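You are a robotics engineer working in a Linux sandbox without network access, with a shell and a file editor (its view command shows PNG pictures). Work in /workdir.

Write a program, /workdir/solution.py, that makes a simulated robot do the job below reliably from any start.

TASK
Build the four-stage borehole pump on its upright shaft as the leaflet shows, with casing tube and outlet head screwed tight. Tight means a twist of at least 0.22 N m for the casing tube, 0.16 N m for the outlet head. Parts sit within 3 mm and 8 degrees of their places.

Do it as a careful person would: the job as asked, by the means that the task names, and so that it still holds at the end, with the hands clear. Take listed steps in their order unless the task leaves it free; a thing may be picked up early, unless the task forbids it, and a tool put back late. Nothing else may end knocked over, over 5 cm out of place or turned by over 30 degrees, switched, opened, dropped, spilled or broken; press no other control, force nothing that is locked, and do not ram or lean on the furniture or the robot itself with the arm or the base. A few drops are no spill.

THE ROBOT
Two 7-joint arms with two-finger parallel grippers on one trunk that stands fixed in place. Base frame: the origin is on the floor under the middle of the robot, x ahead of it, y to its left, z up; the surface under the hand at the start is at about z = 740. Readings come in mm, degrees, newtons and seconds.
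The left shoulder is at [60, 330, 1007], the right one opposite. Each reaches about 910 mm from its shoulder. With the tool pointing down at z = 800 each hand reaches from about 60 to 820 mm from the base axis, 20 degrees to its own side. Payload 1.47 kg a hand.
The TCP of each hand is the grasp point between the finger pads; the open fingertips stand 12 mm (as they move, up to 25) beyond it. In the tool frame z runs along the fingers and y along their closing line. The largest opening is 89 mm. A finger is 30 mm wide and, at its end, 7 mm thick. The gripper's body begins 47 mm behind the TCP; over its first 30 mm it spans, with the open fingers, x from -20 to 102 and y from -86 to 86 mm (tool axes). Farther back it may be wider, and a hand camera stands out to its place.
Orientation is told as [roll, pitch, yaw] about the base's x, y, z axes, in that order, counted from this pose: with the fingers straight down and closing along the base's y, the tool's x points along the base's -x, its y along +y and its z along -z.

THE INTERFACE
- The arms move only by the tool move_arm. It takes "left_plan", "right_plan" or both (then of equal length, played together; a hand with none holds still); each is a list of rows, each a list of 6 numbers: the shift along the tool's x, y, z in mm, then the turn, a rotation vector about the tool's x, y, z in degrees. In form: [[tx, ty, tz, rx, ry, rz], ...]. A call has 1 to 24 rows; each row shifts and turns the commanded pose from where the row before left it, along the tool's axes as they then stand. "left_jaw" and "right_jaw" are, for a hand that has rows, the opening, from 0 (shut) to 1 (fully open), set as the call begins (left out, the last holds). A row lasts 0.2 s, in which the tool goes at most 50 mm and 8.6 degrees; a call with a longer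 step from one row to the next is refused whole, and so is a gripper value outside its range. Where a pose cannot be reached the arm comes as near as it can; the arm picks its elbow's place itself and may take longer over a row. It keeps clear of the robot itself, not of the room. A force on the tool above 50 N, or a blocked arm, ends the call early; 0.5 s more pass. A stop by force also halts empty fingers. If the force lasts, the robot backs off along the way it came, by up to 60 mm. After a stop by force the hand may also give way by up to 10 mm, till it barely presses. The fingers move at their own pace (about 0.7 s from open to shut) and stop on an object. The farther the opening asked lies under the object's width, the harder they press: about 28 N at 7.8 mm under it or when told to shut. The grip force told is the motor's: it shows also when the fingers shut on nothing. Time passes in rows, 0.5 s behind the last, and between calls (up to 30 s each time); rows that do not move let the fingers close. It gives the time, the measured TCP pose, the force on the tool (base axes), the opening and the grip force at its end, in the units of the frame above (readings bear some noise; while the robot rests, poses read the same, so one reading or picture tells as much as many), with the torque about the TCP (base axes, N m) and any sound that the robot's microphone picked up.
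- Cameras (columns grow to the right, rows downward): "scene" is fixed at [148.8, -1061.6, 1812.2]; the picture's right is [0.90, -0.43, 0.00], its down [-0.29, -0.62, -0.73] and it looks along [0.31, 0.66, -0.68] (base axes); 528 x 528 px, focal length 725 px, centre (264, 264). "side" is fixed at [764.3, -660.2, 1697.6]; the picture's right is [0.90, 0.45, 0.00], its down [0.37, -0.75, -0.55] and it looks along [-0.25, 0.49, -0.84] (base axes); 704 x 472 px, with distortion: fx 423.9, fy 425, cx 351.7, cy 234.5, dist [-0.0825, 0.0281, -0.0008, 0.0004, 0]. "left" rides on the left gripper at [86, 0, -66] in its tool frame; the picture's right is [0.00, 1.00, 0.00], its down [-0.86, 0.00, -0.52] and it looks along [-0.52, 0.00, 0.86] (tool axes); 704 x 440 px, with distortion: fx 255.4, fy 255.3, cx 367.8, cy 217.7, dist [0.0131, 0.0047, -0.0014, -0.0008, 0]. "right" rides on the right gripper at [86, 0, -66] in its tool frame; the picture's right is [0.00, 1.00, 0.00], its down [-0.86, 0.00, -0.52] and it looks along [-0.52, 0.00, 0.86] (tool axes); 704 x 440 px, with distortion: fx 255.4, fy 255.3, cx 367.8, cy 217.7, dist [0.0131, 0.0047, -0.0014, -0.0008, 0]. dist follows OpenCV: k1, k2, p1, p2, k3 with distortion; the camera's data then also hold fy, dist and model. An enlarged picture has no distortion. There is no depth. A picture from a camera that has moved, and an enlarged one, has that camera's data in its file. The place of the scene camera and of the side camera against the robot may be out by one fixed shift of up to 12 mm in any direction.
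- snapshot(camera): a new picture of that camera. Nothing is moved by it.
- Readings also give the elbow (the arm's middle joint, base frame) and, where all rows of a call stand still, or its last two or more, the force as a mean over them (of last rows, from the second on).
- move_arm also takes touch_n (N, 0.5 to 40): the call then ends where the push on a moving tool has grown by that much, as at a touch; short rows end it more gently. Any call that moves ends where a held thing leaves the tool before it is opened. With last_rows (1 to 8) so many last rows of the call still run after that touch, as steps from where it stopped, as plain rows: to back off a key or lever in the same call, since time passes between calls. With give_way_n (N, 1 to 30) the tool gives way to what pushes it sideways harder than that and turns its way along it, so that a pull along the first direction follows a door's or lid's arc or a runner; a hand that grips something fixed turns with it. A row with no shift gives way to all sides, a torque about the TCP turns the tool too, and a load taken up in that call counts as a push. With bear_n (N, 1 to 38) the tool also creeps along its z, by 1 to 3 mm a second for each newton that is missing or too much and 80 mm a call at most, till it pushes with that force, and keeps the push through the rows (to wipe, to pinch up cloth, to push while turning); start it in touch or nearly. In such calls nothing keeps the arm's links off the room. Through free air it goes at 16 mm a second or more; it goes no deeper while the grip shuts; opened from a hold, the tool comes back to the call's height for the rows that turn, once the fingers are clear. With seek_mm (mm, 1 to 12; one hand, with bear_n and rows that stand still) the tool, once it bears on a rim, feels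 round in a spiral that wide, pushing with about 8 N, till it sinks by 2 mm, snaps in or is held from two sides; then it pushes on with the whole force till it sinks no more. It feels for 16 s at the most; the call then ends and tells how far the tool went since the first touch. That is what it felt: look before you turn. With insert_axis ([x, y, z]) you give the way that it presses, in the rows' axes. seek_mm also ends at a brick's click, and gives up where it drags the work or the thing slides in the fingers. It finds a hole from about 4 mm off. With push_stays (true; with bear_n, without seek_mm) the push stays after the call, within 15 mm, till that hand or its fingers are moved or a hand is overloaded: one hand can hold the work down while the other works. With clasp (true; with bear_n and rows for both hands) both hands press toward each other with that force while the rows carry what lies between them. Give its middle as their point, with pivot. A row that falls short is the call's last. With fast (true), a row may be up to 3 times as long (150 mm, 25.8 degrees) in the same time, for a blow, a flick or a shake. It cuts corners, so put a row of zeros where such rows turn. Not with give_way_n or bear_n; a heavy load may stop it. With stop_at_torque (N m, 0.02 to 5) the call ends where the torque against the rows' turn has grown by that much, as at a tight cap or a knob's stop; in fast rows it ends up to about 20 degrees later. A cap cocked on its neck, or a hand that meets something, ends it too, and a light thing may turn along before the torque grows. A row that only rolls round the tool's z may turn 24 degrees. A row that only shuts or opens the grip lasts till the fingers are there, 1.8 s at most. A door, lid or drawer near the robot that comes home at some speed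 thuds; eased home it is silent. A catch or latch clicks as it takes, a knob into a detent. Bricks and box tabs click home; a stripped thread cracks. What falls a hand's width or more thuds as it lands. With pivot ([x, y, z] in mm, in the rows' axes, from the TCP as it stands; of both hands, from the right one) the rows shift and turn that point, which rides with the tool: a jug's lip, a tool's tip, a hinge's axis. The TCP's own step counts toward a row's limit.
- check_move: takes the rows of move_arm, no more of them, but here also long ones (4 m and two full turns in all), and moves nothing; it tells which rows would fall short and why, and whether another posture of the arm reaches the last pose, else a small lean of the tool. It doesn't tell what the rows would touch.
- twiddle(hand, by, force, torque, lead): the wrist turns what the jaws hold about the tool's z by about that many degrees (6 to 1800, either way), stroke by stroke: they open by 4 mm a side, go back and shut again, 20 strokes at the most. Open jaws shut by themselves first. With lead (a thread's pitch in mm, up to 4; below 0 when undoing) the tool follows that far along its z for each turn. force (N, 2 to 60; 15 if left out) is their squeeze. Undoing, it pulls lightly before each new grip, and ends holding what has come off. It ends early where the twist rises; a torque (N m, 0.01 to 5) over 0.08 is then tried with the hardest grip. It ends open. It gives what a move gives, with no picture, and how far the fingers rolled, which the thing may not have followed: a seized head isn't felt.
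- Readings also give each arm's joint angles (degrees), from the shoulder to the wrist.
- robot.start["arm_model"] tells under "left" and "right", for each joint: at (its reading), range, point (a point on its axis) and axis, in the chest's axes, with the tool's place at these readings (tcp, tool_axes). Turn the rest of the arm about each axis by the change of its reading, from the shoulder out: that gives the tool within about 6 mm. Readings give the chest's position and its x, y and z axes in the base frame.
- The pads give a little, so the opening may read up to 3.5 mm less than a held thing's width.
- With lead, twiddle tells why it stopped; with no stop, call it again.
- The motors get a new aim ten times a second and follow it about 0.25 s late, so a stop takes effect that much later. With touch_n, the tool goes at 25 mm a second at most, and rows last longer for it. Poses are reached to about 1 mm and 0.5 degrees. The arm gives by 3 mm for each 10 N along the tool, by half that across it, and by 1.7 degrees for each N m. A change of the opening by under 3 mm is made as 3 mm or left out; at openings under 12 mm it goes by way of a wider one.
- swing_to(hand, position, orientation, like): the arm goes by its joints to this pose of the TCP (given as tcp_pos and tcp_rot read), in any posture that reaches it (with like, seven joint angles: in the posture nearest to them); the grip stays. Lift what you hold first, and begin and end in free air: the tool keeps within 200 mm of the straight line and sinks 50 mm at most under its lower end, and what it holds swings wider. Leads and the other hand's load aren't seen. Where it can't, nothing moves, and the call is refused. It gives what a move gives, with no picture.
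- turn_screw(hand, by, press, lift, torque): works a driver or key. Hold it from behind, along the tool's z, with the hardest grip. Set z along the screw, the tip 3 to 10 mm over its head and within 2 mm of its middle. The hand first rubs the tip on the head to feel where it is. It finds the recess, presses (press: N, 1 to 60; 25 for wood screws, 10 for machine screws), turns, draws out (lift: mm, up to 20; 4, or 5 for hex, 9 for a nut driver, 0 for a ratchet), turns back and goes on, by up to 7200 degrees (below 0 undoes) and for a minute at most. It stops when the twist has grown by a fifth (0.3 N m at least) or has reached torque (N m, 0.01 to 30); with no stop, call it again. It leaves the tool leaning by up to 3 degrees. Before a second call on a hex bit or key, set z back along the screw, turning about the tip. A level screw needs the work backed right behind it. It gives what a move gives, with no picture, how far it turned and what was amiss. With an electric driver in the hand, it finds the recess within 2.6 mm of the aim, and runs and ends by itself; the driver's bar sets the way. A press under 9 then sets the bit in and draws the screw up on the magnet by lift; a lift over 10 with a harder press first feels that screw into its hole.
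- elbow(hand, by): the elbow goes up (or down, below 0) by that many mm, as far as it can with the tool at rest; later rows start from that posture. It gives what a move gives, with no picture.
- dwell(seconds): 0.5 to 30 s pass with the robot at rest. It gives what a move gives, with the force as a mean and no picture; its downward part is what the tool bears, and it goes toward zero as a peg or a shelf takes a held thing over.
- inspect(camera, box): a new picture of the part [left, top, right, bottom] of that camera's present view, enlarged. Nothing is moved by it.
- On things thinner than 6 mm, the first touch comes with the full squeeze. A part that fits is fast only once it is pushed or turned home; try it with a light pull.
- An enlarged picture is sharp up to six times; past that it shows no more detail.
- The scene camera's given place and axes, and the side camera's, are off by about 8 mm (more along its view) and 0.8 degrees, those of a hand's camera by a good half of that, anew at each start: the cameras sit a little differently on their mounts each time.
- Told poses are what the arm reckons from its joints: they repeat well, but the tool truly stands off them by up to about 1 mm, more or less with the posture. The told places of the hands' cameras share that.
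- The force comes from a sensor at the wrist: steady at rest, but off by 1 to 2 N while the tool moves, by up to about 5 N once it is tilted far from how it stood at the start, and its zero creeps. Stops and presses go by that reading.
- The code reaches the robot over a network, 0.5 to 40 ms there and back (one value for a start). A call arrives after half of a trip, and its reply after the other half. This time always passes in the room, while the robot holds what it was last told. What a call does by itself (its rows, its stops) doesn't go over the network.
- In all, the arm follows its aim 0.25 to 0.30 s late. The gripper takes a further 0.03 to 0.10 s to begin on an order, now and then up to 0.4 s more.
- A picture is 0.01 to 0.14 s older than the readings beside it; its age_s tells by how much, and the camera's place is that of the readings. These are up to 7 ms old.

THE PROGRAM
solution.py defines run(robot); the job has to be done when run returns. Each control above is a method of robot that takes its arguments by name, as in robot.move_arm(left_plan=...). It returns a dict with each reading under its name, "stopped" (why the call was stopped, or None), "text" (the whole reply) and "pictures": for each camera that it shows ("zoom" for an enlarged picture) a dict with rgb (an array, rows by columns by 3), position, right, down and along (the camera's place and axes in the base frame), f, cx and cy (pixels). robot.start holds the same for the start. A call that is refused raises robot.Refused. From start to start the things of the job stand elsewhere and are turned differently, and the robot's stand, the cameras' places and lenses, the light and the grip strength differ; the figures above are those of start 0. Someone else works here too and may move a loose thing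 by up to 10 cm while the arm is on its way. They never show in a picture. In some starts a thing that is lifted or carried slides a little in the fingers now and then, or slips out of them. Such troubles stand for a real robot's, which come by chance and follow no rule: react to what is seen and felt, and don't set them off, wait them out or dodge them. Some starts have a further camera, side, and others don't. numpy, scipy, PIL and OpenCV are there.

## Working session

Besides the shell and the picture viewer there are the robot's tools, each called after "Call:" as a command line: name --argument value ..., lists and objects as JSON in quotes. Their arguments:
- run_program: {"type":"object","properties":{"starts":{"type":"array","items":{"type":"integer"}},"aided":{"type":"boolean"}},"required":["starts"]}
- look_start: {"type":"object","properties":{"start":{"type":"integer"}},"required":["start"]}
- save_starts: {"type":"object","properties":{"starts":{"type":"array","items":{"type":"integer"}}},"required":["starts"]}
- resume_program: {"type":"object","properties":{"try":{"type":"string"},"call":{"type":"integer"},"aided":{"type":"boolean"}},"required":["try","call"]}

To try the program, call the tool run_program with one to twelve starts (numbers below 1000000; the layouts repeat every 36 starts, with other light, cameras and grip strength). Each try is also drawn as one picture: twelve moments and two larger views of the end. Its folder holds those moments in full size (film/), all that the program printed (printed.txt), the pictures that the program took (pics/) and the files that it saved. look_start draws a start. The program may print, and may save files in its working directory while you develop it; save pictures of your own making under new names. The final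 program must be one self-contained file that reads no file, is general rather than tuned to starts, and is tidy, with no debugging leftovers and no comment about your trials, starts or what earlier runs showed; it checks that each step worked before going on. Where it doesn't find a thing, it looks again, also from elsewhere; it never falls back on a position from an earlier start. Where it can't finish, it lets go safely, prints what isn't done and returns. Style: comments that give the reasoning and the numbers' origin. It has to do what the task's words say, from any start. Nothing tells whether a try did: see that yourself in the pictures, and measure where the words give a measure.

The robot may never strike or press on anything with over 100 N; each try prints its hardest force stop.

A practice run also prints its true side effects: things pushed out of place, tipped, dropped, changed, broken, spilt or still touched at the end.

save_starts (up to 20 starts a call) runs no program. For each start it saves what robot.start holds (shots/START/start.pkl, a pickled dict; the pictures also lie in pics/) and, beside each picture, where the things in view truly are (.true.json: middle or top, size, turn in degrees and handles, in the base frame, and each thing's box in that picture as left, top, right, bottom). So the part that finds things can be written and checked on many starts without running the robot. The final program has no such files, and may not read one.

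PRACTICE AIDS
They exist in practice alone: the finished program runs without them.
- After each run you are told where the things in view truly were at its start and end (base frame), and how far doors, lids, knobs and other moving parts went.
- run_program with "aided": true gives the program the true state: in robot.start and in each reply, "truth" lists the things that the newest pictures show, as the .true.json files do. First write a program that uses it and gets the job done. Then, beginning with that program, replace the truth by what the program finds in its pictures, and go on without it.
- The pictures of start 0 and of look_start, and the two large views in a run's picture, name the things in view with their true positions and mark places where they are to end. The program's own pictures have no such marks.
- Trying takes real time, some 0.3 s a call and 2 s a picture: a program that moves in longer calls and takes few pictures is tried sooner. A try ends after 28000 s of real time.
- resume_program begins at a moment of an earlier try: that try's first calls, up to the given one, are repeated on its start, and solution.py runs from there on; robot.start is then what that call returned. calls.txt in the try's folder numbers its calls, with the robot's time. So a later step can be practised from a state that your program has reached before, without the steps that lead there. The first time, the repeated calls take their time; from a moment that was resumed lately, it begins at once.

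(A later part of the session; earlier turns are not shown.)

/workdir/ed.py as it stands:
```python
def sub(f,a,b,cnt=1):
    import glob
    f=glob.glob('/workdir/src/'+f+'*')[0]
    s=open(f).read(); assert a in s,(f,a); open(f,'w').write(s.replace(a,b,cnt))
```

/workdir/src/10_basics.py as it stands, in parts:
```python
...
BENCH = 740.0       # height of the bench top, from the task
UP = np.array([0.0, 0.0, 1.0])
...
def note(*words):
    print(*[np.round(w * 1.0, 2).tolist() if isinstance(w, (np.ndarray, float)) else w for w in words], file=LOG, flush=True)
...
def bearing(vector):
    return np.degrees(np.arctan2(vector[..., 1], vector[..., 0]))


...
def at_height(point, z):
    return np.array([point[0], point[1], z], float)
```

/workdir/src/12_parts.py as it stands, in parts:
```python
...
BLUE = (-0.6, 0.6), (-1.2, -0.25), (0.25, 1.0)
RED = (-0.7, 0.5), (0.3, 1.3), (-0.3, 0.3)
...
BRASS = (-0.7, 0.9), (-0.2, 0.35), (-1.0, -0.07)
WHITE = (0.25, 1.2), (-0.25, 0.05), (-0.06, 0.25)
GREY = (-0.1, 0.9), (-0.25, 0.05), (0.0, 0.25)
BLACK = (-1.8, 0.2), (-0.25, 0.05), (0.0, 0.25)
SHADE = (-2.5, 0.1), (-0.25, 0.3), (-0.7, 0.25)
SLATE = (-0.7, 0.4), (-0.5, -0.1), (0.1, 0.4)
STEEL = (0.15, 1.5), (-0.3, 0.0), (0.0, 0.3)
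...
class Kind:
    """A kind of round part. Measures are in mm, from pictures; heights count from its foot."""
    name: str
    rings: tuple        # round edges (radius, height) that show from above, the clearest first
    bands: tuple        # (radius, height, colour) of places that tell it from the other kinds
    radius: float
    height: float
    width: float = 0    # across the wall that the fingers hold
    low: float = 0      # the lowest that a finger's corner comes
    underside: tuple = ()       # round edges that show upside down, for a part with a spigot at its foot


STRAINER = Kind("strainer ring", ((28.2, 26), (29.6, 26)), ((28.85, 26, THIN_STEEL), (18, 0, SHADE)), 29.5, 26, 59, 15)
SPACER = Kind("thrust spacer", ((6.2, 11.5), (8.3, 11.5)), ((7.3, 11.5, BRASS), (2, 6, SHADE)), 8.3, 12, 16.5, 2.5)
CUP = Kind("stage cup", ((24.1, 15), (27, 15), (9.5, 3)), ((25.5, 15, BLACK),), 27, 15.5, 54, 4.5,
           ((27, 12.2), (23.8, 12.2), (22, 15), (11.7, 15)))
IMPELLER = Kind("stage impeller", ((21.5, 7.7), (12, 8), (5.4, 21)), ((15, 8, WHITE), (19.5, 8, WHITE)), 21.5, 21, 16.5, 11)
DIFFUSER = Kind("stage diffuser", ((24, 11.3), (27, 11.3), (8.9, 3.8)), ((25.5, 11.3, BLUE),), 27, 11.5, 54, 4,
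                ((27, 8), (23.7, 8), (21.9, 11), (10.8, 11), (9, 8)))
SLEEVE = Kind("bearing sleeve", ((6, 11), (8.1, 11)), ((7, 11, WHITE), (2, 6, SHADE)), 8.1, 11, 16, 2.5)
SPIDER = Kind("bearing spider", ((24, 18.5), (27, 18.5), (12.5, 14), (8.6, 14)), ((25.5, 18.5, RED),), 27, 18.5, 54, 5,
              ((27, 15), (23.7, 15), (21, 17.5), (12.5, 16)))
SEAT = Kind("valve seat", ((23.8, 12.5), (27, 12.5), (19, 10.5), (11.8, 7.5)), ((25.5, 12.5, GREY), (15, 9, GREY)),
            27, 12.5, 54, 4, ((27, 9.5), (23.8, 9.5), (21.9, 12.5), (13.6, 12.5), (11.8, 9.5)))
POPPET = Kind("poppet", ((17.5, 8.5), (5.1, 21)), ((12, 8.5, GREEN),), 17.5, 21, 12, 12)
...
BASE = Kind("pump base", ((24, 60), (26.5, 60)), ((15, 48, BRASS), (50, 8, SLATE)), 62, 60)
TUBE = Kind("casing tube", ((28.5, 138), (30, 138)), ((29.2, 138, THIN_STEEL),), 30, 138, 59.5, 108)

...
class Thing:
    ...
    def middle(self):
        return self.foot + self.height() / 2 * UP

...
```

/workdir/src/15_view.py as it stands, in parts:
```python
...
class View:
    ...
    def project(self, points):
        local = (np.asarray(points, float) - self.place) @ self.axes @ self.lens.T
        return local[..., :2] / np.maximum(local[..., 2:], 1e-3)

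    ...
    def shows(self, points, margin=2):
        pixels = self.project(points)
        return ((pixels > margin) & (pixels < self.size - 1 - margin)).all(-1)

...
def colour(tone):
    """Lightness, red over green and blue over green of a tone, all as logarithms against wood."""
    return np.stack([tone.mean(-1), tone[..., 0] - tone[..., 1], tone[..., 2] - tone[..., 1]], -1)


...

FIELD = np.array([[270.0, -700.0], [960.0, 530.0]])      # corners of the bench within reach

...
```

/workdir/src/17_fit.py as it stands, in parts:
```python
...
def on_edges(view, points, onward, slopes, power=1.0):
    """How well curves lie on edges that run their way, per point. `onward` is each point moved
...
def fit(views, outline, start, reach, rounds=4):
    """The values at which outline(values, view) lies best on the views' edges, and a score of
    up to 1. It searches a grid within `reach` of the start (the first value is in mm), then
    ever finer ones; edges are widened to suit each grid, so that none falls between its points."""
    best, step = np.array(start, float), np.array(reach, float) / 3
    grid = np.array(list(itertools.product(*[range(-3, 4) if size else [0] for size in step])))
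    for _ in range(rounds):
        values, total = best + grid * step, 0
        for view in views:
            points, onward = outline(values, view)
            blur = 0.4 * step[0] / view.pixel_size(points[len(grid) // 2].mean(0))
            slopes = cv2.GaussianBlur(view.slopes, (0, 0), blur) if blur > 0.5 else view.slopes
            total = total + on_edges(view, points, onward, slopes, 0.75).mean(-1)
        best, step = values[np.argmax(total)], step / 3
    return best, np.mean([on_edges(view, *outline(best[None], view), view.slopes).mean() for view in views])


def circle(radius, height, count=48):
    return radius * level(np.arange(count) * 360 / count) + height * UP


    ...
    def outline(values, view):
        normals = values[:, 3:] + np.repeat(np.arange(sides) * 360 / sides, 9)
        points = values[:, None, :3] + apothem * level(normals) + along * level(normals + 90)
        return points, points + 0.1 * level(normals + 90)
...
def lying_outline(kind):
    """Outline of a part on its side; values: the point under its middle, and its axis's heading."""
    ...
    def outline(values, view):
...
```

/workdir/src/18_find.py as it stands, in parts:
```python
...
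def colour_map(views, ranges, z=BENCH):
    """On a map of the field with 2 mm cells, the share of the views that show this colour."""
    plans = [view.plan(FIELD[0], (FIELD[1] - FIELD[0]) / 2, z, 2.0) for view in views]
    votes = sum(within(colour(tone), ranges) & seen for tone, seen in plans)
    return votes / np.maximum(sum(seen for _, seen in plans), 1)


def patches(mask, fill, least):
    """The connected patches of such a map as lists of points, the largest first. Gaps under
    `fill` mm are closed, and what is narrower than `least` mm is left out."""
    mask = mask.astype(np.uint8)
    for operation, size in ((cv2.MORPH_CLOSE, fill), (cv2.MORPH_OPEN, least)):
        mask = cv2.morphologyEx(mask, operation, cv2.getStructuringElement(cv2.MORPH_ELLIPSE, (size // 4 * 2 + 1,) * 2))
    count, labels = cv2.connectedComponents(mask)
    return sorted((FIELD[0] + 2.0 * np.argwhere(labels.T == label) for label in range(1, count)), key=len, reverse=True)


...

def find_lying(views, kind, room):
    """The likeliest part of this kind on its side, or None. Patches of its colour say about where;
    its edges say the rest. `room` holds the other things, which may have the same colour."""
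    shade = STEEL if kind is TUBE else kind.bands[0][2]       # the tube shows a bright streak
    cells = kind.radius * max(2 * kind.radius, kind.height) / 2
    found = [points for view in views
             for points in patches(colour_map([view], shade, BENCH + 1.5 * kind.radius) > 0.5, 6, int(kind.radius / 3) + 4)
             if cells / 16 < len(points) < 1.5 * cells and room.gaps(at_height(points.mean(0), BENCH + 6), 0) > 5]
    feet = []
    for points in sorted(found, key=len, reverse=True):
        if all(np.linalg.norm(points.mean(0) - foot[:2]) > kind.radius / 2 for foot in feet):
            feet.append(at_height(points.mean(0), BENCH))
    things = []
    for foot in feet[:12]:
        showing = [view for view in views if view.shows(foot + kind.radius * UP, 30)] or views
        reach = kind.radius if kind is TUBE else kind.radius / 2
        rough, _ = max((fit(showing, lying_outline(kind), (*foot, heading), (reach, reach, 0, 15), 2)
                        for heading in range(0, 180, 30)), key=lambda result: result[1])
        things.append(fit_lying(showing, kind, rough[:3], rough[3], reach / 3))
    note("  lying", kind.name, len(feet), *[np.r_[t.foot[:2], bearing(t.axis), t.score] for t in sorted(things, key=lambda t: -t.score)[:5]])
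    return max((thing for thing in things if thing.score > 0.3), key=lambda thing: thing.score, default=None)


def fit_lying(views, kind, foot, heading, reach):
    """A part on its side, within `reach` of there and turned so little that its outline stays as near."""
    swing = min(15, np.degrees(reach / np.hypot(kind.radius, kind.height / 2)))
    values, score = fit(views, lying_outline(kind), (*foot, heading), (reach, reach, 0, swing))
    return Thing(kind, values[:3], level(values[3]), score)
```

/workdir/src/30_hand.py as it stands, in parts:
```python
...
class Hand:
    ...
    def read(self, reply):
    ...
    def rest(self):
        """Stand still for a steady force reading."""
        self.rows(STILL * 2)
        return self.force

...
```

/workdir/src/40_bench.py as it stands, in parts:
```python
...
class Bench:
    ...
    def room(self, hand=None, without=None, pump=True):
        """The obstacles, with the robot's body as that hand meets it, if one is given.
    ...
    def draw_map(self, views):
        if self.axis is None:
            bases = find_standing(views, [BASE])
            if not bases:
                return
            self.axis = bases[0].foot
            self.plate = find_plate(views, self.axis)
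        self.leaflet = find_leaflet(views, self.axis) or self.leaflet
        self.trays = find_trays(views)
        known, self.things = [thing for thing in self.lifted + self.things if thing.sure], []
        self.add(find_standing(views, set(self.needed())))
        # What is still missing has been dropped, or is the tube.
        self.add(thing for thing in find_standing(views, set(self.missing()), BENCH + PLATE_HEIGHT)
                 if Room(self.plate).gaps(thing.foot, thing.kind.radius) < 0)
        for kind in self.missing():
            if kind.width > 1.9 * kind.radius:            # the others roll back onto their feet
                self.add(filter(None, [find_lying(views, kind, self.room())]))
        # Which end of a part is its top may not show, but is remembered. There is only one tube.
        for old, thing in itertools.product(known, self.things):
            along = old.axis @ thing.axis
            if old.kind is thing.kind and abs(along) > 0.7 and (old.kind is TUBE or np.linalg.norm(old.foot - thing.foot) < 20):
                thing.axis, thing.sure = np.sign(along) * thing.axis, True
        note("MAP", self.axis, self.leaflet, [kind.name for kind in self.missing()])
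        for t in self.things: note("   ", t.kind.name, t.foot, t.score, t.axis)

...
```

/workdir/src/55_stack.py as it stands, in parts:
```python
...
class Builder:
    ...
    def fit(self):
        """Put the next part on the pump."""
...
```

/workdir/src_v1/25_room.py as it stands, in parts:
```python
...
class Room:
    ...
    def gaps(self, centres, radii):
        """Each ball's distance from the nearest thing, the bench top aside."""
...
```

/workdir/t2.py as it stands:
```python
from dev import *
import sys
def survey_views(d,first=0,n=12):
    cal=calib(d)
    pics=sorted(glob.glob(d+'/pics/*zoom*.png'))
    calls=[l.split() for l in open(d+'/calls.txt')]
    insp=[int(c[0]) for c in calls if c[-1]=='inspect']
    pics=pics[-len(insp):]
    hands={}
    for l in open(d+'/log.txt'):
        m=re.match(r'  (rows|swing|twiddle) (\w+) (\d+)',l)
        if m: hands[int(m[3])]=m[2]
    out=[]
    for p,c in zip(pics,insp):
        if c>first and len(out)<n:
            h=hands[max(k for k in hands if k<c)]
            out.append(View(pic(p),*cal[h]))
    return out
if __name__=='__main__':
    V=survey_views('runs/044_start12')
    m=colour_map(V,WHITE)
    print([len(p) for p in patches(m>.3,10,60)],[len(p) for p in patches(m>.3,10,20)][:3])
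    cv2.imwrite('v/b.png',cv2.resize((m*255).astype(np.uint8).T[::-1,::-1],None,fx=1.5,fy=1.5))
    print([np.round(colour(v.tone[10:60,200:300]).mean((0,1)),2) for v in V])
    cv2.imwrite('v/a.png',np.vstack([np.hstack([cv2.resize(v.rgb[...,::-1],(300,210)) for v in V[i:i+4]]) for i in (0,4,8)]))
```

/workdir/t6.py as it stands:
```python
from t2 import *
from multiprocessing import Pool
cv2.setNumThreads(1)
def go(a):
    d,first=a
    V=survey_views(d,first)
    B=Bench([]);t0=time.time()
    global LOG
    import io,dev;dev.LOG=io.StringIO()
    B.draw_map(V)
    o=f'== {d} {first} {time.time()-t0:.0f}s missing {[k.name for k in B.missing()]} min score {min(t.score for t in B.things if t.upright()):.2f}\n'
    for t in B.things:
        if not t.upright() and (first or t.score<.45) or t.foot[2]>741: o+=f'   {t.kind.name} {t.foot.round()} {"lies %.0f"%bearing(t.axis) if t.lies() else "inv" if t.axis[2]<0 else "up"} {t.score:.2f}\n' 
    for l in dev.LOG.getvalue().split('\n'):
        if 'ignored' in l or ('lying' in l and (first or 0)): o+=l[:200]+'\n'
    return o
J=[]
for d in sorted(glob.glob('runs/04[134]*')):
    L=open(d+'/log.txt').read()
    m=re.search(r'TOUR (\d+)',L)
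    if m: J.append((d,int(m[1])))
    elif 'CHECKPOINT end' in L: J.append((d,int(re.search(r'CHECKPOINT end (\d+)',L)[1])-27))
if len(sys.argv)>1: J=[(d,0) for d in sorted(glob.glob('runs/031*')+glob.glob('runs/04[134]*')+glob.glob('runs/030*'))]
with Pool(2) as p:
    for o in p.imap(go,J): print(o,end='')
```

View /workdir/v/a.png

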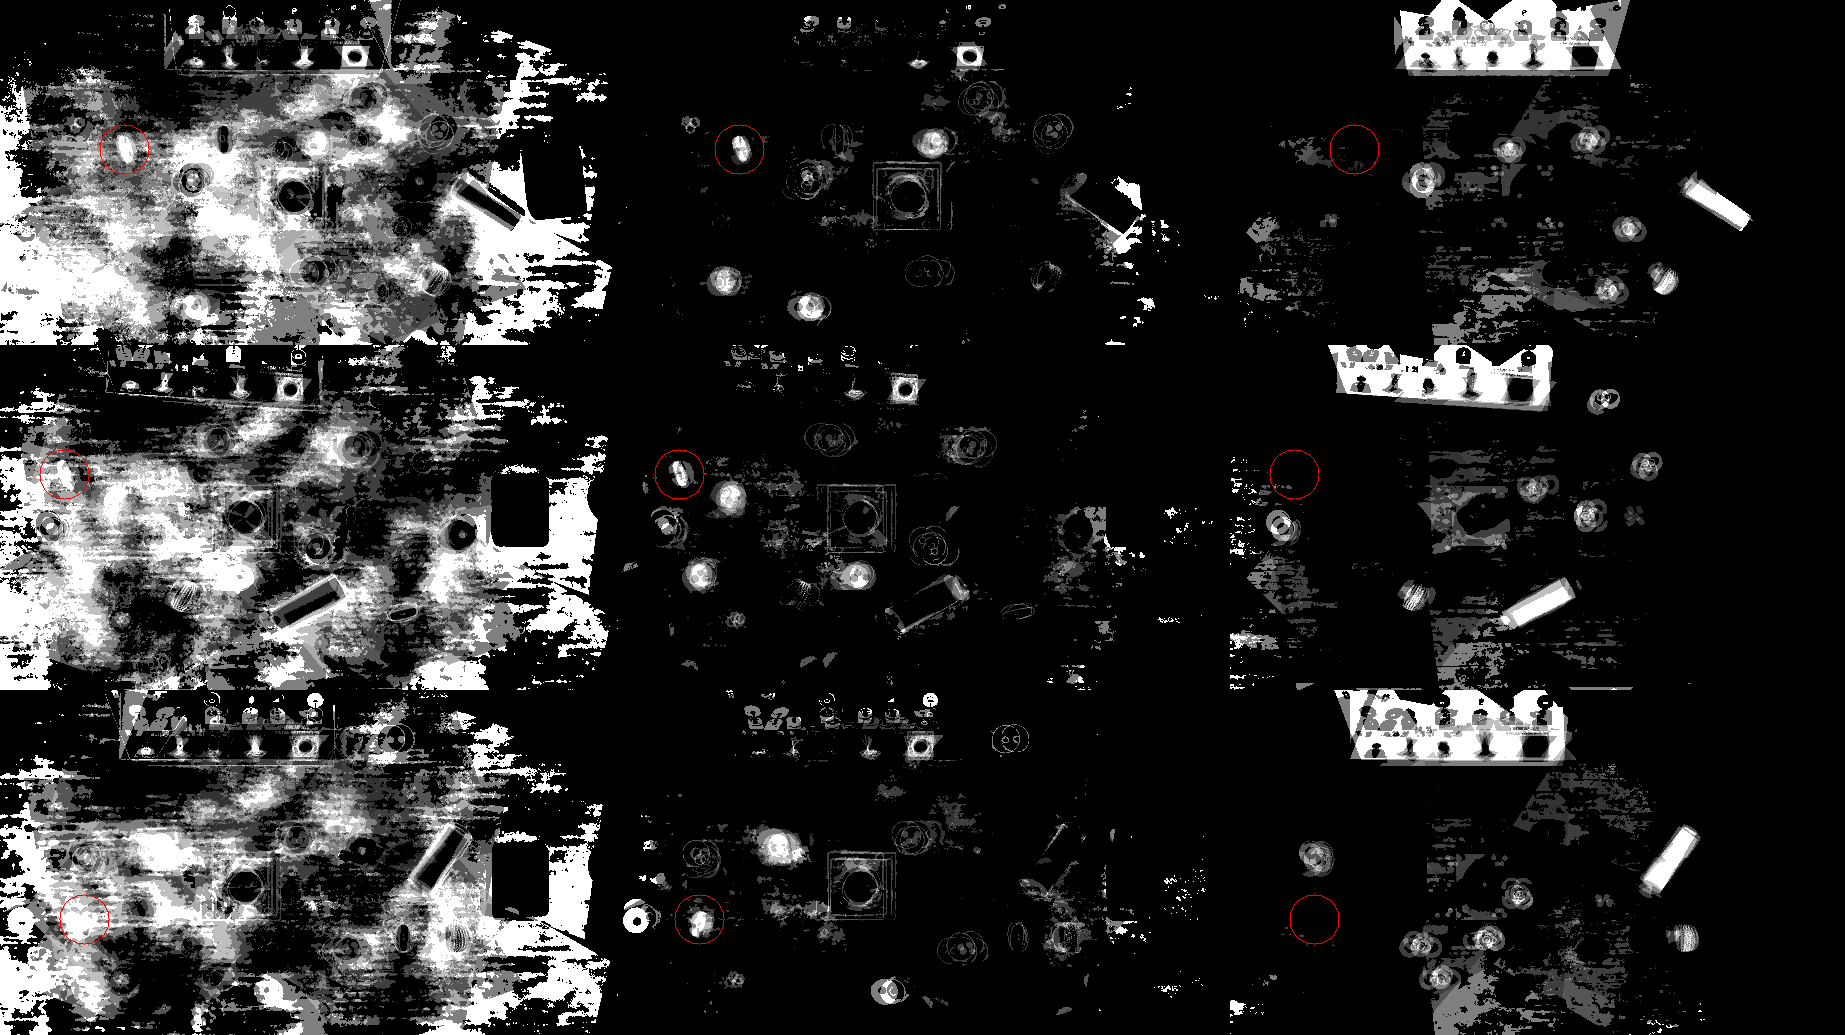

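```bash
cd /workdir; python - <<'E'
from ed import sub
sub('12','''BLACK = (-1.8, 0.2), (-0.25, 0.05), (0.0, 0.25)
''','''BLACK = (-1.8, -0.1), (-0.25, 0.0), (0.04, 0.25)
GLOSSY_BLACK = (-1.8, 0.2), (-0.25, 0.05), (0.0, 0.25)
''')
sub('12','''    underside: tuple = ()       # round edges that show upside down, for a part with a spigot at its foot
''','''    wall: tuple = ()    # the colour of that wall, for a part that can come to rest on it
    underside: tuple = ()       # round edges that show upside down, for a part with a spigot at its foot
''')
sub('12','''(18, 0, SHADE)), 29.5, 26, 59, 15)''','''(18, 0, SHADE)),
                29.5, 26, 59, 15, STEEL)''')
sub('12','8.3, 12, 16.5, 2.5)','8.3, 12, 16.5, 2.5, BRASS)')
sub('12','((25.5, 15, BLACK),), 27, 15.5, 54, 4.5,','((25.5, 15, GLOSSY_BLACK),), 27, 15.5, 54, 4.5, BLACK,')
sub('12','27, 11.5, 54, 4,','27, 11.5, 54, 4, BLUE,')
sub('12','8.1, 11, 16, 2.5)','8.1, 11, 16, 2.5, WHITE)')
sub('12','''27, 18.5, 54, 5,
              ((27, 15)''','''27, 18.5, 54, 5,
              RED, ((27, 15)''')
sub('12','27, 12.5, 54, 4, ((27','27, 12.5, 54, 4, GREY, ((27')
sub('12','30, 138, 59.5, 108)','30, 138, 59.5, 108, STEEL)')
sub('15','[960.0, 530.0]','[960.0, 620.0]')
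s=open('src/18_find.py').read()
a=s.index('def find_lying');b=s.index('def fit_lying')
s=s[:a]+'''def find_lying(views, kind, room):
    """The likeliest part of this kind on its side, or None. Patches of its colour say about where;
    its edges say the rest. `room` holds the other things, which may have the same colour."""
    votes = colour_map(views, kind.wall, BENCH + 1.3 * kind.radius)
    feet = [at_height(points.mean(0), BENCH) for points in patches(votes > 0.45, 6, min(kind.height, kind.radius) // 2)]
    things, reach = [], max(kind.radius / 2, 6)
    for foot in [foot for foot in feet if room.gaps(foot + 6 * UP, 0) > 3][:8]:
        showing = [view for view in views if view.shows(foot + kind.radius * UP, 30)] or views
        rough, _ = max((fit(showing, lying_outline(kind), (*foot, heading), (reach, reach, 0, 15), 2)
                        for heading in range(0, 180, 30)), key=lambda result: result[1])
        things.append(fit_lying(showing, kind, rough[:3], rough[3], reach / 3))
    note("  lying", kind.name, len(feet), *[np.r_[t.foot[:2], bearing(t.axis), t.score] for t in sorted(things, key=lambda t: -t.score)[:5]])
    return max((thing for thing in things if thing.score > 0.35 and room.gaps(thing.middle(), kind.radius / 2) > 0),
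               key=lambda thing: thing.score, default=None)


'''+s[b:]
s=s.replace("(size // 4 * 2 + 1,) * 2","(int(size / 4) * 2 + 1,) * 2")
open('src/18_find.py','w').write(s)
sub('40','''            if kind.width > 1.9 * kind.radius:            # the others roll back onto their feet
''','''            if kind.wall:
''')
E
time python t6.py 2>&1 | cut -c1-170| tail -70
```

```text
== runs/041_start0 352 16s missing [] min score 0.72
   casing tube [ 551. -447.  740.] lies 55 0.46
  lying casing tube 19 [550.67, -446.93, 55.47, 0.46] [322.36, 601.79, 90.33, 0.31] [347.03, -30.9, 89.7, 0.19] [385.07, 472.19, 90.0, 0.18] [398.43, 29.33, 100.09, 0.15]
== runs/041_start11 338 22s missing ['thrust spacer', 'outlet head'] min score 0.80
   stage cup [623. 454. 740.] inv 0.90
   bearing sleeve [574. 164. 740.] lies 76 0.68
   bearing spider [355. 446. 740.] lies 162 0.41
   casing tube [441. -92. 740.] lies 119 0.55
  lying thrust spacer 8
  lying bearing sleeve 24 [574.3, 164.11, 76.01, 0.68] [480.11, -147.17, 128.12, 0.24] [428.0, -72.55, 20.58, 0.11] [544.14, -196.54, -2.82, 0.1] [300.6, 82.93, -2.14, 0.
  lying bearing spider 4 [355.21, 445.83, 161.67, 0.41] [358.51, 455.0, -20.9, 0.35] [364.65, 430.38, 117.71, 0.28]
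  lying casing tube 16 [441.38, -92.28, 119.04, 0.55] [388.66, 602.04, 1.76, 0.27] [405.28, 602.53, 2.14, 0.24] [293.14, 29.09, 90.05, 0.22] [364.96, 490.15, 101.1, 0.18]
== runs/041_start5 305 16s missing [] min score 0.67
   valve seat [600. 468. 740.] inv 0.80
   casing tube [ 619. -351.  740.] lies 144 0.53
  lying casing tube 19 [618.94, -350.5, 144.48, 0.53] [597.66, 597.05, 0.33, 0.3] [652.49, 597.24, -0.33, 0.3] [553.44, 596.98, 0.0, 0.2] [351.75, 47.34, 102.16, 0.2]
== runs/043_start0 188 32s missing ['casing tube'] min score 0.74
   valve seat [600. 146. 740.] inv 0.76
   strainer ring [ 400. -340.  740.] lies 60 0.68
   thrust spacer [559. 236. 740.] lies 74 0.55
   stage cup [663. 277. 740.] lies 105 0.71
   stage diffuser [680.  81. 740.] lies 89 0.77
   bearing sleeve [519. 336. 740.] lies 91 0.60
  lying strainer ring 17 [400.29, -339.72, 60.11, 0.68] [529.79, -461.42, 147.2, 0.22] [323.67, 572.62, 93.55, 0.16] [372.89, 511.23, -0.26, 0.15] [308.96, 116.6, 17.14, 
  lying thrust spacer 8 [558.94, 236.07, 73.61, 0.55]
  lying stage cup 55 [662.91, 277.2, 105.0, 0.71] [582.98, -500.54, 26.36, 0.4] [454.72, 547.91, 77.99, 0.37] [503.21, -465.15, 143.74, 0.33] [335.38, -525.6, 161.93, 0.1
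  lying stage diffuser 5 [680.5, 81.22, 89.19, 0.77] [419.13, -115.34, 77.37, 0.29]
  lying bearing sleeve 28 [519.28, 336.27, 91.09, 0.6] [376.13, -357.66, 39.13, 0.18] [340.11, 77.38, -1.3, 0.18] [298.07, 88.48, 25.0, 0.1] [843.62, 396.67, -11.23, 0.06
  lying casing tube 17 [322.52, 602.37, 90.14, 0.31] [366.02, 510.62, 0.28, 0.27] [384.89, 472.34, 89.81, 0.18] [550.71, -446.7, 55.33, 0.16] [299.79, 67.18, -1.45, 0.13]
== runs/043_start11 189 28s missing [] min score 0.78
   valve seat [594. 435. 740.] inv 0.82
   strainer ring [457. 160. 740.] lies 61 0.59
   thrust spacer [579. 216. 740.] lies 106 0.70
   stage cup [702. 398. 740.] lies 105 0.76
   stage diffuser [ 421. -278.  740.] lies 15 0.74
   bearing sleeve [ 621. -283.  740.] lies 120 0.72
   casing tube [441. -92. 740.] lies 119 0.57
  lying strainer ring 28 [457.02, 160.23, 61.24, 0.59] [639.0, 602.11, 81.08, 0.24] [558.95, 600.14, 115.26, 0.22] [423.48, -74.51, 31.24, 0.19] [366.9, 604.54, 102.21, 0
  lying thrust spacer 10 [579.16, 215.52, 105.83, 0.7]
  lying stage cup 77 [702.35, 398.32, 105.23, 0.76] [397.33, -67.39, 20.11, 0.27] [469.97, -147.96, 117.77, 0.22] [278.09, -402.02, 10.11, 0.2] [567.46, 128.48, -11.13, 0
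  lying stage diffuser 4 [421.48, -277.8, 15.12, 0.74]
  lying bearing sleeve 25 [621.11, -282.62, 120.29, 0.72] [658.99, 559.44, 0.43, 0.19] [276.22, -158.54, 2.27, 0.14] [427.12, -70.6, 20.94, 0.11] [628.58, 543.99, 30.43, 
  lying casing tube 26 [441.35, -92.15, 119.09, 0.57] [549.02, 597.51, -0.71, 0.3] [637.55, 597.26, 0.52, 0.3] [389.65, 601.11, 1.62, 0.28] [477.47, 462.14, 88.71, 0.14]
== runs/043_start5 190 25s missing [] min score 0.59
   valve seat [625. 364. 740.] inv 0.79
   stage cup [491. 360. 740.] lies 75 0.70
   stage diffuser [ 463. -278.  740.] lies 90 0.82
   bearing sleeve [ 542. -217.  740.] lies 74 0.69
   casing tube [ 619. -350.  740.] lies 144 0.54
  lying stage cup 88 [490.85, 359.54, 74.66, 0.7] [490.55, -495.72, -0.54, 0.27] [532.33, 100.29, 99.89, 0.25] [505.13, 456.33, 102.35, 0.21] [567.71, 457.34, 17.46, 0.16
  lying stage diffuser 5 [462.88, -278.08, 89.77, 0.82]
  lying bearing sleeve 30 [541.5, -216.97, 73.99, 0.69] [458.82, -61.63, -0.66, 0.15] [507.38, -67.65, 0.0, 0.13] [417.79, -22.24, -3.11, 0.1] [304.91, 83.06, -15.87, 0.0
  lying casing tube 17 [618.86, -350.36, 144.39, 0.54] [250.8, 547.74, 89.97, 0.32] [388.65, 601.09, 1.34, 0.27] [347.22, 600.29, 1.57, 0.26] [249.92, -37.35, 85.64, 0.2]
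== runs/044_start0 146 16s missing [] min score 0.76
   stage cup [400. 298. 740.] inv 0.83
   casing tube [ 551. -447.  740.] lies 55 0.45
  lying casing tube 18 [550.71, -446.68, 55.24, 0.45] [322.2, 602.27, 90.33, 0.31] [384.85, 472.42, 90.05, 0.17] [402.93, 29.75, 99.11, 0.14] [292.98, 88.55, 97.69, 0.11]
== runs/044_start12 122 17s missing [] min score 0.77
   stage cup [658. 320. 740.] inv 0.88
   bearing spider [ 520. -361.  740.] inv 0.77
   casing tube [ 710. -342.  740.] lies 137 0.66
  ignored stage cup [921.0, -85.7, 740.0] 0.55
  lying casing tube 25 [710.18, -341.83, 137.0, 0.66] [391.97, 602.91, 1.76, 0.29] [563.81, 548.03, 93.38, 0.24] [292.1, -64.28, 90.28, 0.2] [270.07, -18.42, 115.0, 0.13]
== runs/044_start6 150 20s missing [] min score 0.75
   stage cup [682. 399. 740.] inv 0.87
   valve seat [402. 339. 740.] inv 0.85
   casing tube [ 469. -468.  740.] lies 107 0.58
  lying casing tube 12 [469.1, -467.6, 106.5, 0.58] [291.53, 573.56, 0.28, 0.41] [303.1, 509.98, -0.09, 0.33] [367.65, 509.86, 0.05, 0.31] [566.56, 526.68, -0.28, 0.26]
real	1m40.581s
user	3m6.927s
sys	0m7.207s
```

```bash
cd /workdir; cat > t7.py <<'E'
from t2 import *
out=[]
for d,first,p in (('runs/043_start0',188,(550.7,-446.7,740,55.3)),('runs/043_start5',190,(618.9,-350.4,740,144.4)),('runs/043_start11',189,(441.35,-92.15,740,119.1)),('runs/044_start6',150,(291.53, 573.56,740, 0.28))):
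    V=survey_views(d,first);row=[]
    for v in V:
        c=np.array([*p[:2],770.])
        if v.shows(c,0):
            pts,on=lying_outline(TUBE)(np.array([p]),v);e=on_edges(v,pts,on,v.slopes)[0];n=(len(e)-32)//2
            im=np.ascontiguousarray(v.rgb[...,::-1]).copy()
            for q in v.project(pts[0]): cv2.circle(im,tuple(q.round().astype(int).tolist()),1,(0,0,255),-1)
            im=cv2.copyMakeBorder(im,120,120,120,120,0)
            u,w=v.project(c).astype(int);im=im[w:w+240,u:u+240]
            row.append(im);print(d,v.shows(pts).mean().round(2),np.array([e[:16].mean(),e[16:32].mean(),e[32:32+n].mean(),e[32+n:].mean()]))
    row=(row+[np.zeros((240,240,3),np.uint8)]*6)[:6];out.append(np.hstack(row))
cv2.imwrite('v/a.png',np.vstack(out))
E
python t7.py
```

```text
runs/043_start0 0.56 [0.57 0.5  0.78 0.  ]
runs/043_start0 0.55 [0.3  0.6  0.   0.95]
runs/043_start0 0.49 [0.04 0.78 0.87 0.  ]
runs/043_start5 0.72 [0.83 0.   0.48 0.39]
runs/043_start5 1.0 [0.73 0.68 0.71 0.63]
runs/043_start5 0.51 [0.75 0.   0.21 0.78]
runs/043_start5 0.65 [0.   0.65 0.49 0.83]
runs/043_start5 0.55 [0.   0.91 0.33 0.63]
runs/043_start11 0.71 [0.89 0.09 0.85 0.31]
runs/043_start11 0.78 [0.71 0.07 0.44 0.89]
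runs/043_start11 1.0 [0.83 0.67 0.69 0.44]
runs/043_start11 0.76 [0.07 0.88 0.53 0.68]
runs/044_start6 1.0 [0.07 0.62 0.01 0.91]
```

View /workdir/v/a.png

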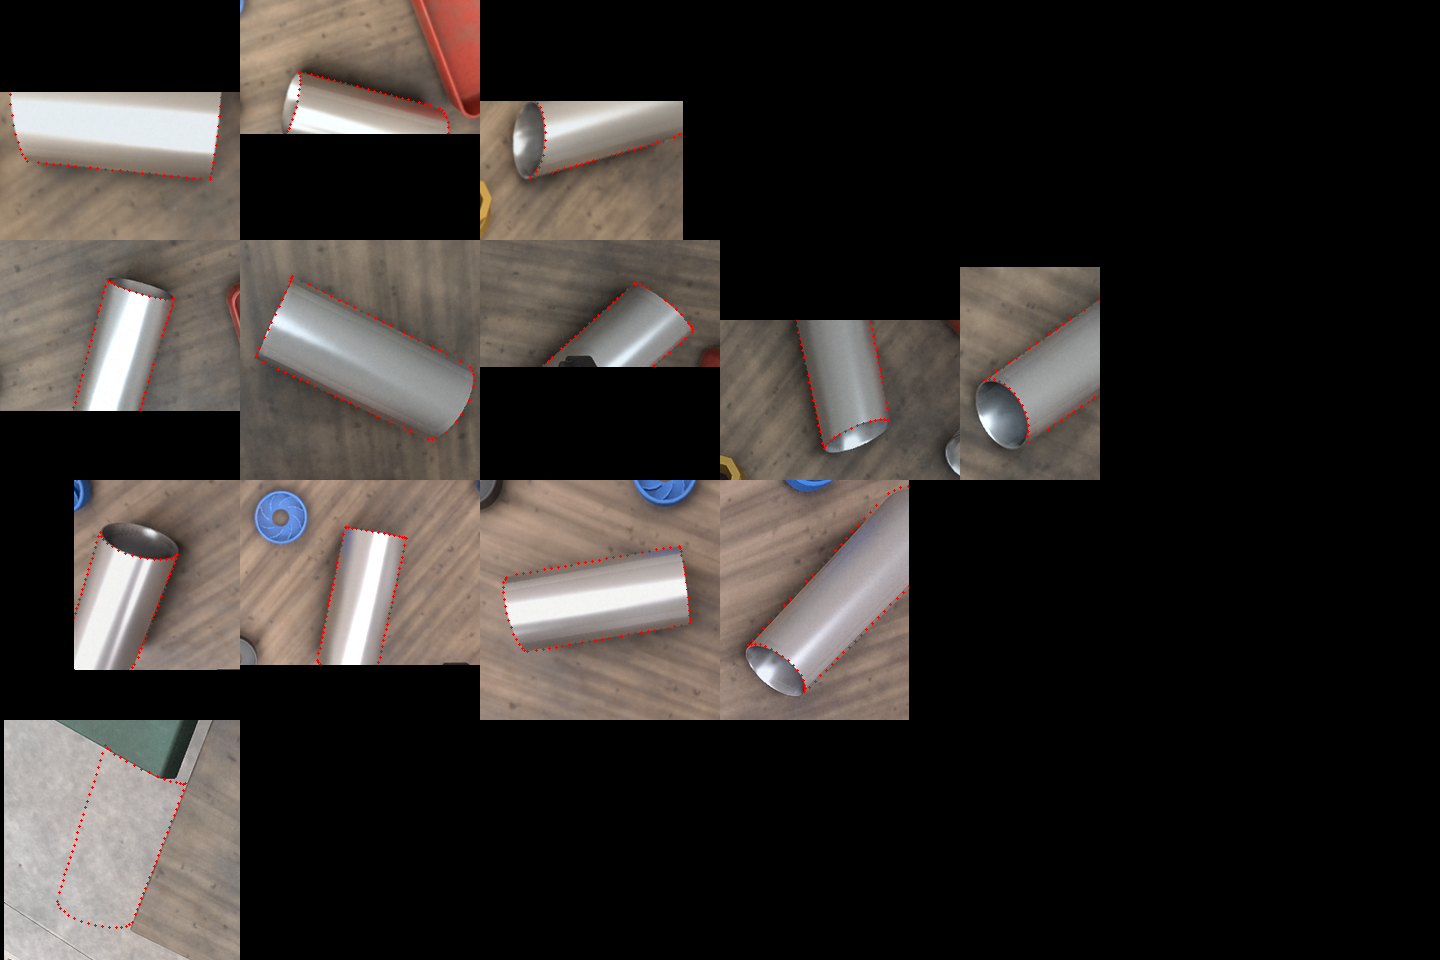

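```bash
cd /workdir; python - <<'E'
from ed import sub
sub('17','''    return best, np.mean([on_edges(view, *outline(best[None], view), view.slopes).mean() for view in views])
''','''    curves = [(view, *outline(best[None], view)) for view in views]
    # Several views may each show a piece of it, as long as they make up a whole.
    shown = max(sum(view.shows(points).mean() for view, points, _ in curves), 1)
    return best, sum(on_edges(*curve, curve[0].slopes).mean() for curve in curves) / shown
''')
sub('18','''        showing = [view for view in views if view.shows(foot + kind.radius * UP, 30)] or views
''','''        showing = [view for view in views if view.shows(foot + circle(kind.radius, kind.radius, 8)).any()]
''')
sub('18','thing.score > 0.35 and room','thing.score > 0.48 and room')
E
time python t6.py 2>&1 | cut -c1-150| tail -70
```

```text
== runs/041_start0 352 17s missing [] min score 0.72
   casing tube [ 550. -447.  740.] lies 55 0.78
  lying casing tube 19 [550.42, -446.87, 55.19, 0.78] [322.36, 601.79, 90.33, 0.31] [346.9, -30.96, 89.79, 0.18] [385.32, 472.19, 91.15, 0.15] [400.52
== runs/041_start11 338 25s missing ['thrust spacer', 'bearing spider', 'outlet head'] min score 0.80
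   stage cup [623. 454. 740.] inv 0.90
   bearing sleeve [574. 164. 740.] lies 75 0.69
   casing tube [441. -92. 740.] lies 119 0.69
  lying thrust spacer 8
  lying bearing sleeve 24 [574.3, 164.41, 75.21, 0.69] [475.29, -147.86, 121.52, 0.19] [428.0, -72.55, 20.58, 0.11] [544.14, -196.54, -2.82, 0.1] [300
  lying bearing spider 4 [346.77, 436.11, 148.67, 0.35] [357.62, 452.28, -14.32, 0.34] [364.65, 430.38, 117.71, 0.28]
  lying casing tube 16 [441.38, -92.28, 119.04, 0.69] [388.66, 602.04, 1.76, 0.27] [405.28, 602.53, 2.14, 0.24] [293.14, 29.09, 90.05, 0.23] [368.23, 
== runs/041_start5 305 17s missing [] min score 0.67
   valve seat [600. 468. 740.] inv 0.80
   casing tube [ 619. -351.  740.] lies 145 0.73
  lying casing tube 19 [618.88, -350.56, 144.62, 0.73] [597.66, 597.05, 0.33, 0.3] [652.49, 597.24, -0.33, 0.3] [250.29, -38.03, 85.64, 0.21] [351.75,
== runs/043_start0 188 29s missing [] min score 0.74
   valve seat [600. 146. 740.] inv 0.76
   strainer ring [ 400. -340.  740.] lies 60 0.68
   thrust spacer [559. 236. 740.] lies 74 0.55
   stage cup [663. 277. 740.] lies 105 0.68
   stage diffuser [680.  81. 740.] lies 89 0.78
   bearing sleeve [519. 336. 740.] lies 91 0.60
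   casing tube [ 551. -447.  740.] lies 55 0.77
  lying strainer ring 17 [400.29, -339.72, 60.11, 0.68] [308.96, 116.6, 17.14, 0.17] [323.67, 572.62, 93.55, 0.16] [545.21, -454.02, 55.32, 0.15] [359
  lying thrust spacer 8 [558.94, 236.07, 73.61, 0.55]
  lying stage cup 55 [663.02, 277.31, 105.0, 0.68] [582.98, -500.54, 26.36, 0.4] [508.75, -509.61, 53.98, 0.37] [454.72, 547.91, 77.99, 0.37] [496.54,
  lying stage diffuser 5 [680.33, 81.28, 89.42, 0.78] [411.24, -115.96, 91.9, 0.23]
  lying bearing sleeve 28 [519.28, 336.27, 91.09, 0.6] [499.04, 551.43, 79.64, 0.28] [376.13, -357.66, 39.13, 0.18] [340.11, 77.38, -1.3, 0.18] [298.0
  lying casing tube 17 [550.71, -446.7, 55.33, 0.77] [322.52, 602.37, 90.14, 0.31] [366.02, 510.62, 0.28, 0.23] [384.95, 472.28, 90.05, 0.15] [295.77,
== runs/043_start11 189 30s missing [] min score 0.78
   valve seat [594. 435. 740.] inv 0.82
   strainer ring [457. 160. 740.] lies 61 0.64
   thrust spacer [579. 215. 740.] lies 106 0.69
   stage cup [702. 398. 740.] lies 105 0.76
   stage diffuser [ 421. -278.  740.] lies 15 0.74
   bearing sleeve [ 621. -283.  740.] lies 120 0.70
   casing tube [441. -92. 740.] lies 119 0.71
  lying strainer ring 28 [457.02, 160.17, 61.13, 0.64] [639.0, 602.11, 81.08, 0.24] [558.95, 600.14, 115.26, 0.22] [423.48, -74.51, 31.24, 0.19] [366.
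  lying thrust spacer 10 [579.09, 215.5, 105.97, 0.69]
  lying stage cup 77 [702.35, 398.32, 105.23, 0.76] [403.72, -56.89, 28.1, 0.34] [470.13, -147.9, 118.33, 0.26] [278.14, -402.08, 9.77, 0.19] [577.96,
  lying stage diffuser 4 [421.48, -277.8, 15.12, 0.74]
  lying bearing sleeve 25 [620.98, -282.59, 119.86, 0.7] [658.99, 559.44, 0.43, 0.19] [427.12, -70.6, 20.94, 0.11] [628.58, 543.99, 30.43, 0.11] [301.
  lying casing tube 26 [441.35, -92.15, 119.09, 0.71] [549.02, 597.51, -0.71, 0.3] [637.55, 597.26, 0.52, 0.3] [389.65, 601.11, 1.62, 0.28] [327.29, -
== runs/043_start5 190 27s missing [] min score 0.59
   valve seat [625. 364. 740.] inv 0.79
   stage cup [491. 360. 740.] lies 75 0.70
   stage diffuser [ 463. -278.  740.] lies 90 0.82
   bearing sleeve [ 542. -217.  740.] lies 74 0.69
   casing tube [ 619. -350.  740.] lies 145 0.75
  lying stage cup 88 [490.85, 359.54, 74.66, 0.7] [505.13, 456.33, 102.35, 0.29] [501.77, -481.11, 2.35, 0.23] [528.0, 100.46, 97.01, 0.2] [367.1, -58
  lying stage diffuser 5 [462.88, -278.08, 89.77, 0.82]
  lying bearing sleeve 30 [541.5, -216.97, 73.99, 0.69] [458.82, -61.63, -0.66, 0.15] [503.19, -72.91, -0.58, 0.12] [417.74, -21.43, -2.39, 0.1] [304.
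  lying casing tube 17 [618.99, -350.36, 144.58, 0.75] [250.8, 547.74, 89.97, 0.32] [388.65, 601.09, 1.34, 0.27] [347.22, 600.29, 1.57, 0.26] [333.19,
== runs/044_start0 146 18s missing [] min score 0.76
   stage cup [400. 298. 740.] inv 0.83
   casing tube [ 550. -447.  740.] lies 55 0.77
  lying casing tube 18 [550.4, -446.68, 55.28, 0.77] [322.2, 602.27, 90.33, 0.31] [384.85, 472.42, 90.05, 0.15] [292.98, 88.55, 97.69, 0.13] [403.06, 
== runs/044_start12 122 18s missing [] min score 0.77
   stage cup [658. 320. 740.] inv 0.88
   bearing spider [ 520. -361.  740.] inv 0.77
   casing tube [ 710. -342.  740.] lies 137 0.69
  ignored stage cup [921.0, -85.7, 740.0] 0.55
  lying casing tube 25 [710.18, -341.89, 137.04, 0.69] [391.97, 602.91, 1.76, 0.29] [563.81, 548.03, 93.38, 0.24] [292.1, -64.28, 90.28, 0.23] [270.07
== runs/044_start6 150 18s missing [] min score 0.75
   stage cup [682. 399. 740.] inv 0.87
   valve seat [402. 339. 740.] inv 0.85
   casing tube [ 467. -468.  740.] lies 107 0.76
  lying casing tube 12 [466.82, -467.97, 106.62, 0.76] [291.53, 573.56, 0.28, 0.41] [303.1, 509.98, -0.09, 0.33] [367.59, 509.86, 0.0, 0.27] [548.04, 
real	1m42.469s
user	3m13.672s
sys	0m5.066s
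```

```bash
cd /workdir; grep -E "DROP" runs/041_start11/log.txt | cut -c1-140; cat > t7.py <<'E'
from t2 import *
V=survey_views('runs/041_start11',338)
ims=[cv2.resize(v.rgb[...,::-1],(470,330)) for v in V]
cv2.imwrite('v/a.png',np.vstack([np.hstack(ims[i:i+4]) for i in (0,4,8)]))
E
python t7.py
```

```text
DROP valve seat 0 40 [680.0, 400.0, 740.0] None
DROP strainer ring 0 55 [460.0, 160.0, 740.0] ([376.0, 156.0, 753.0], 0, -130.0)
DROP stage diffuser 25 69 [460.0, -460.0, 740.0] ([482.0, -407.0, 746.0], 180, 53.0)
DROP thrust spacer 10 85 [600.0, 180.0, 740.0] ([651.0, 91.0, 754.0], 90, 3.0)
DROP stage diffuser 10 100 [640.0, 220.0, 740.0] ([691.0, 225.0, 746.0], 180, -141.0)
DROP bearing sleeve 25 115 [500.0, 140.0, 740.0] ([576.0, 165.0, 748.0], 90, -15.0)
DROP stage diffuser 25 150 [400.0, -240.0, 740.0] ([422.0, -249.0, 746.0], 0, -163.0)
DROP poppet 10 193 [480.0, 200.0, 740.0] None
DROP stage cup 0 209 [580.0, 280.0, 740.0] ([560.0, 237.0, 748.0], 0, -48.0)
DROP stage impeller 25 224 [700.0, -300.0, 740.0] ([735.0, -245.0, 750.0], 0, -106.0)
DROP stage cup 0 239 [580.0, 460.0, 740.0] ([624.0, 456.0, 748.0], 180, 132.0)
DROP bearing spider 0 255 [420.0, 460.0, 740.0] ([365.0, 448.0, 749.0], 0, -144.0)
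DROP stage impeller 0 270 [700.0, -120.0, 740.0] ([718.0, -163.0, 750.0], 0, -173.0)
```

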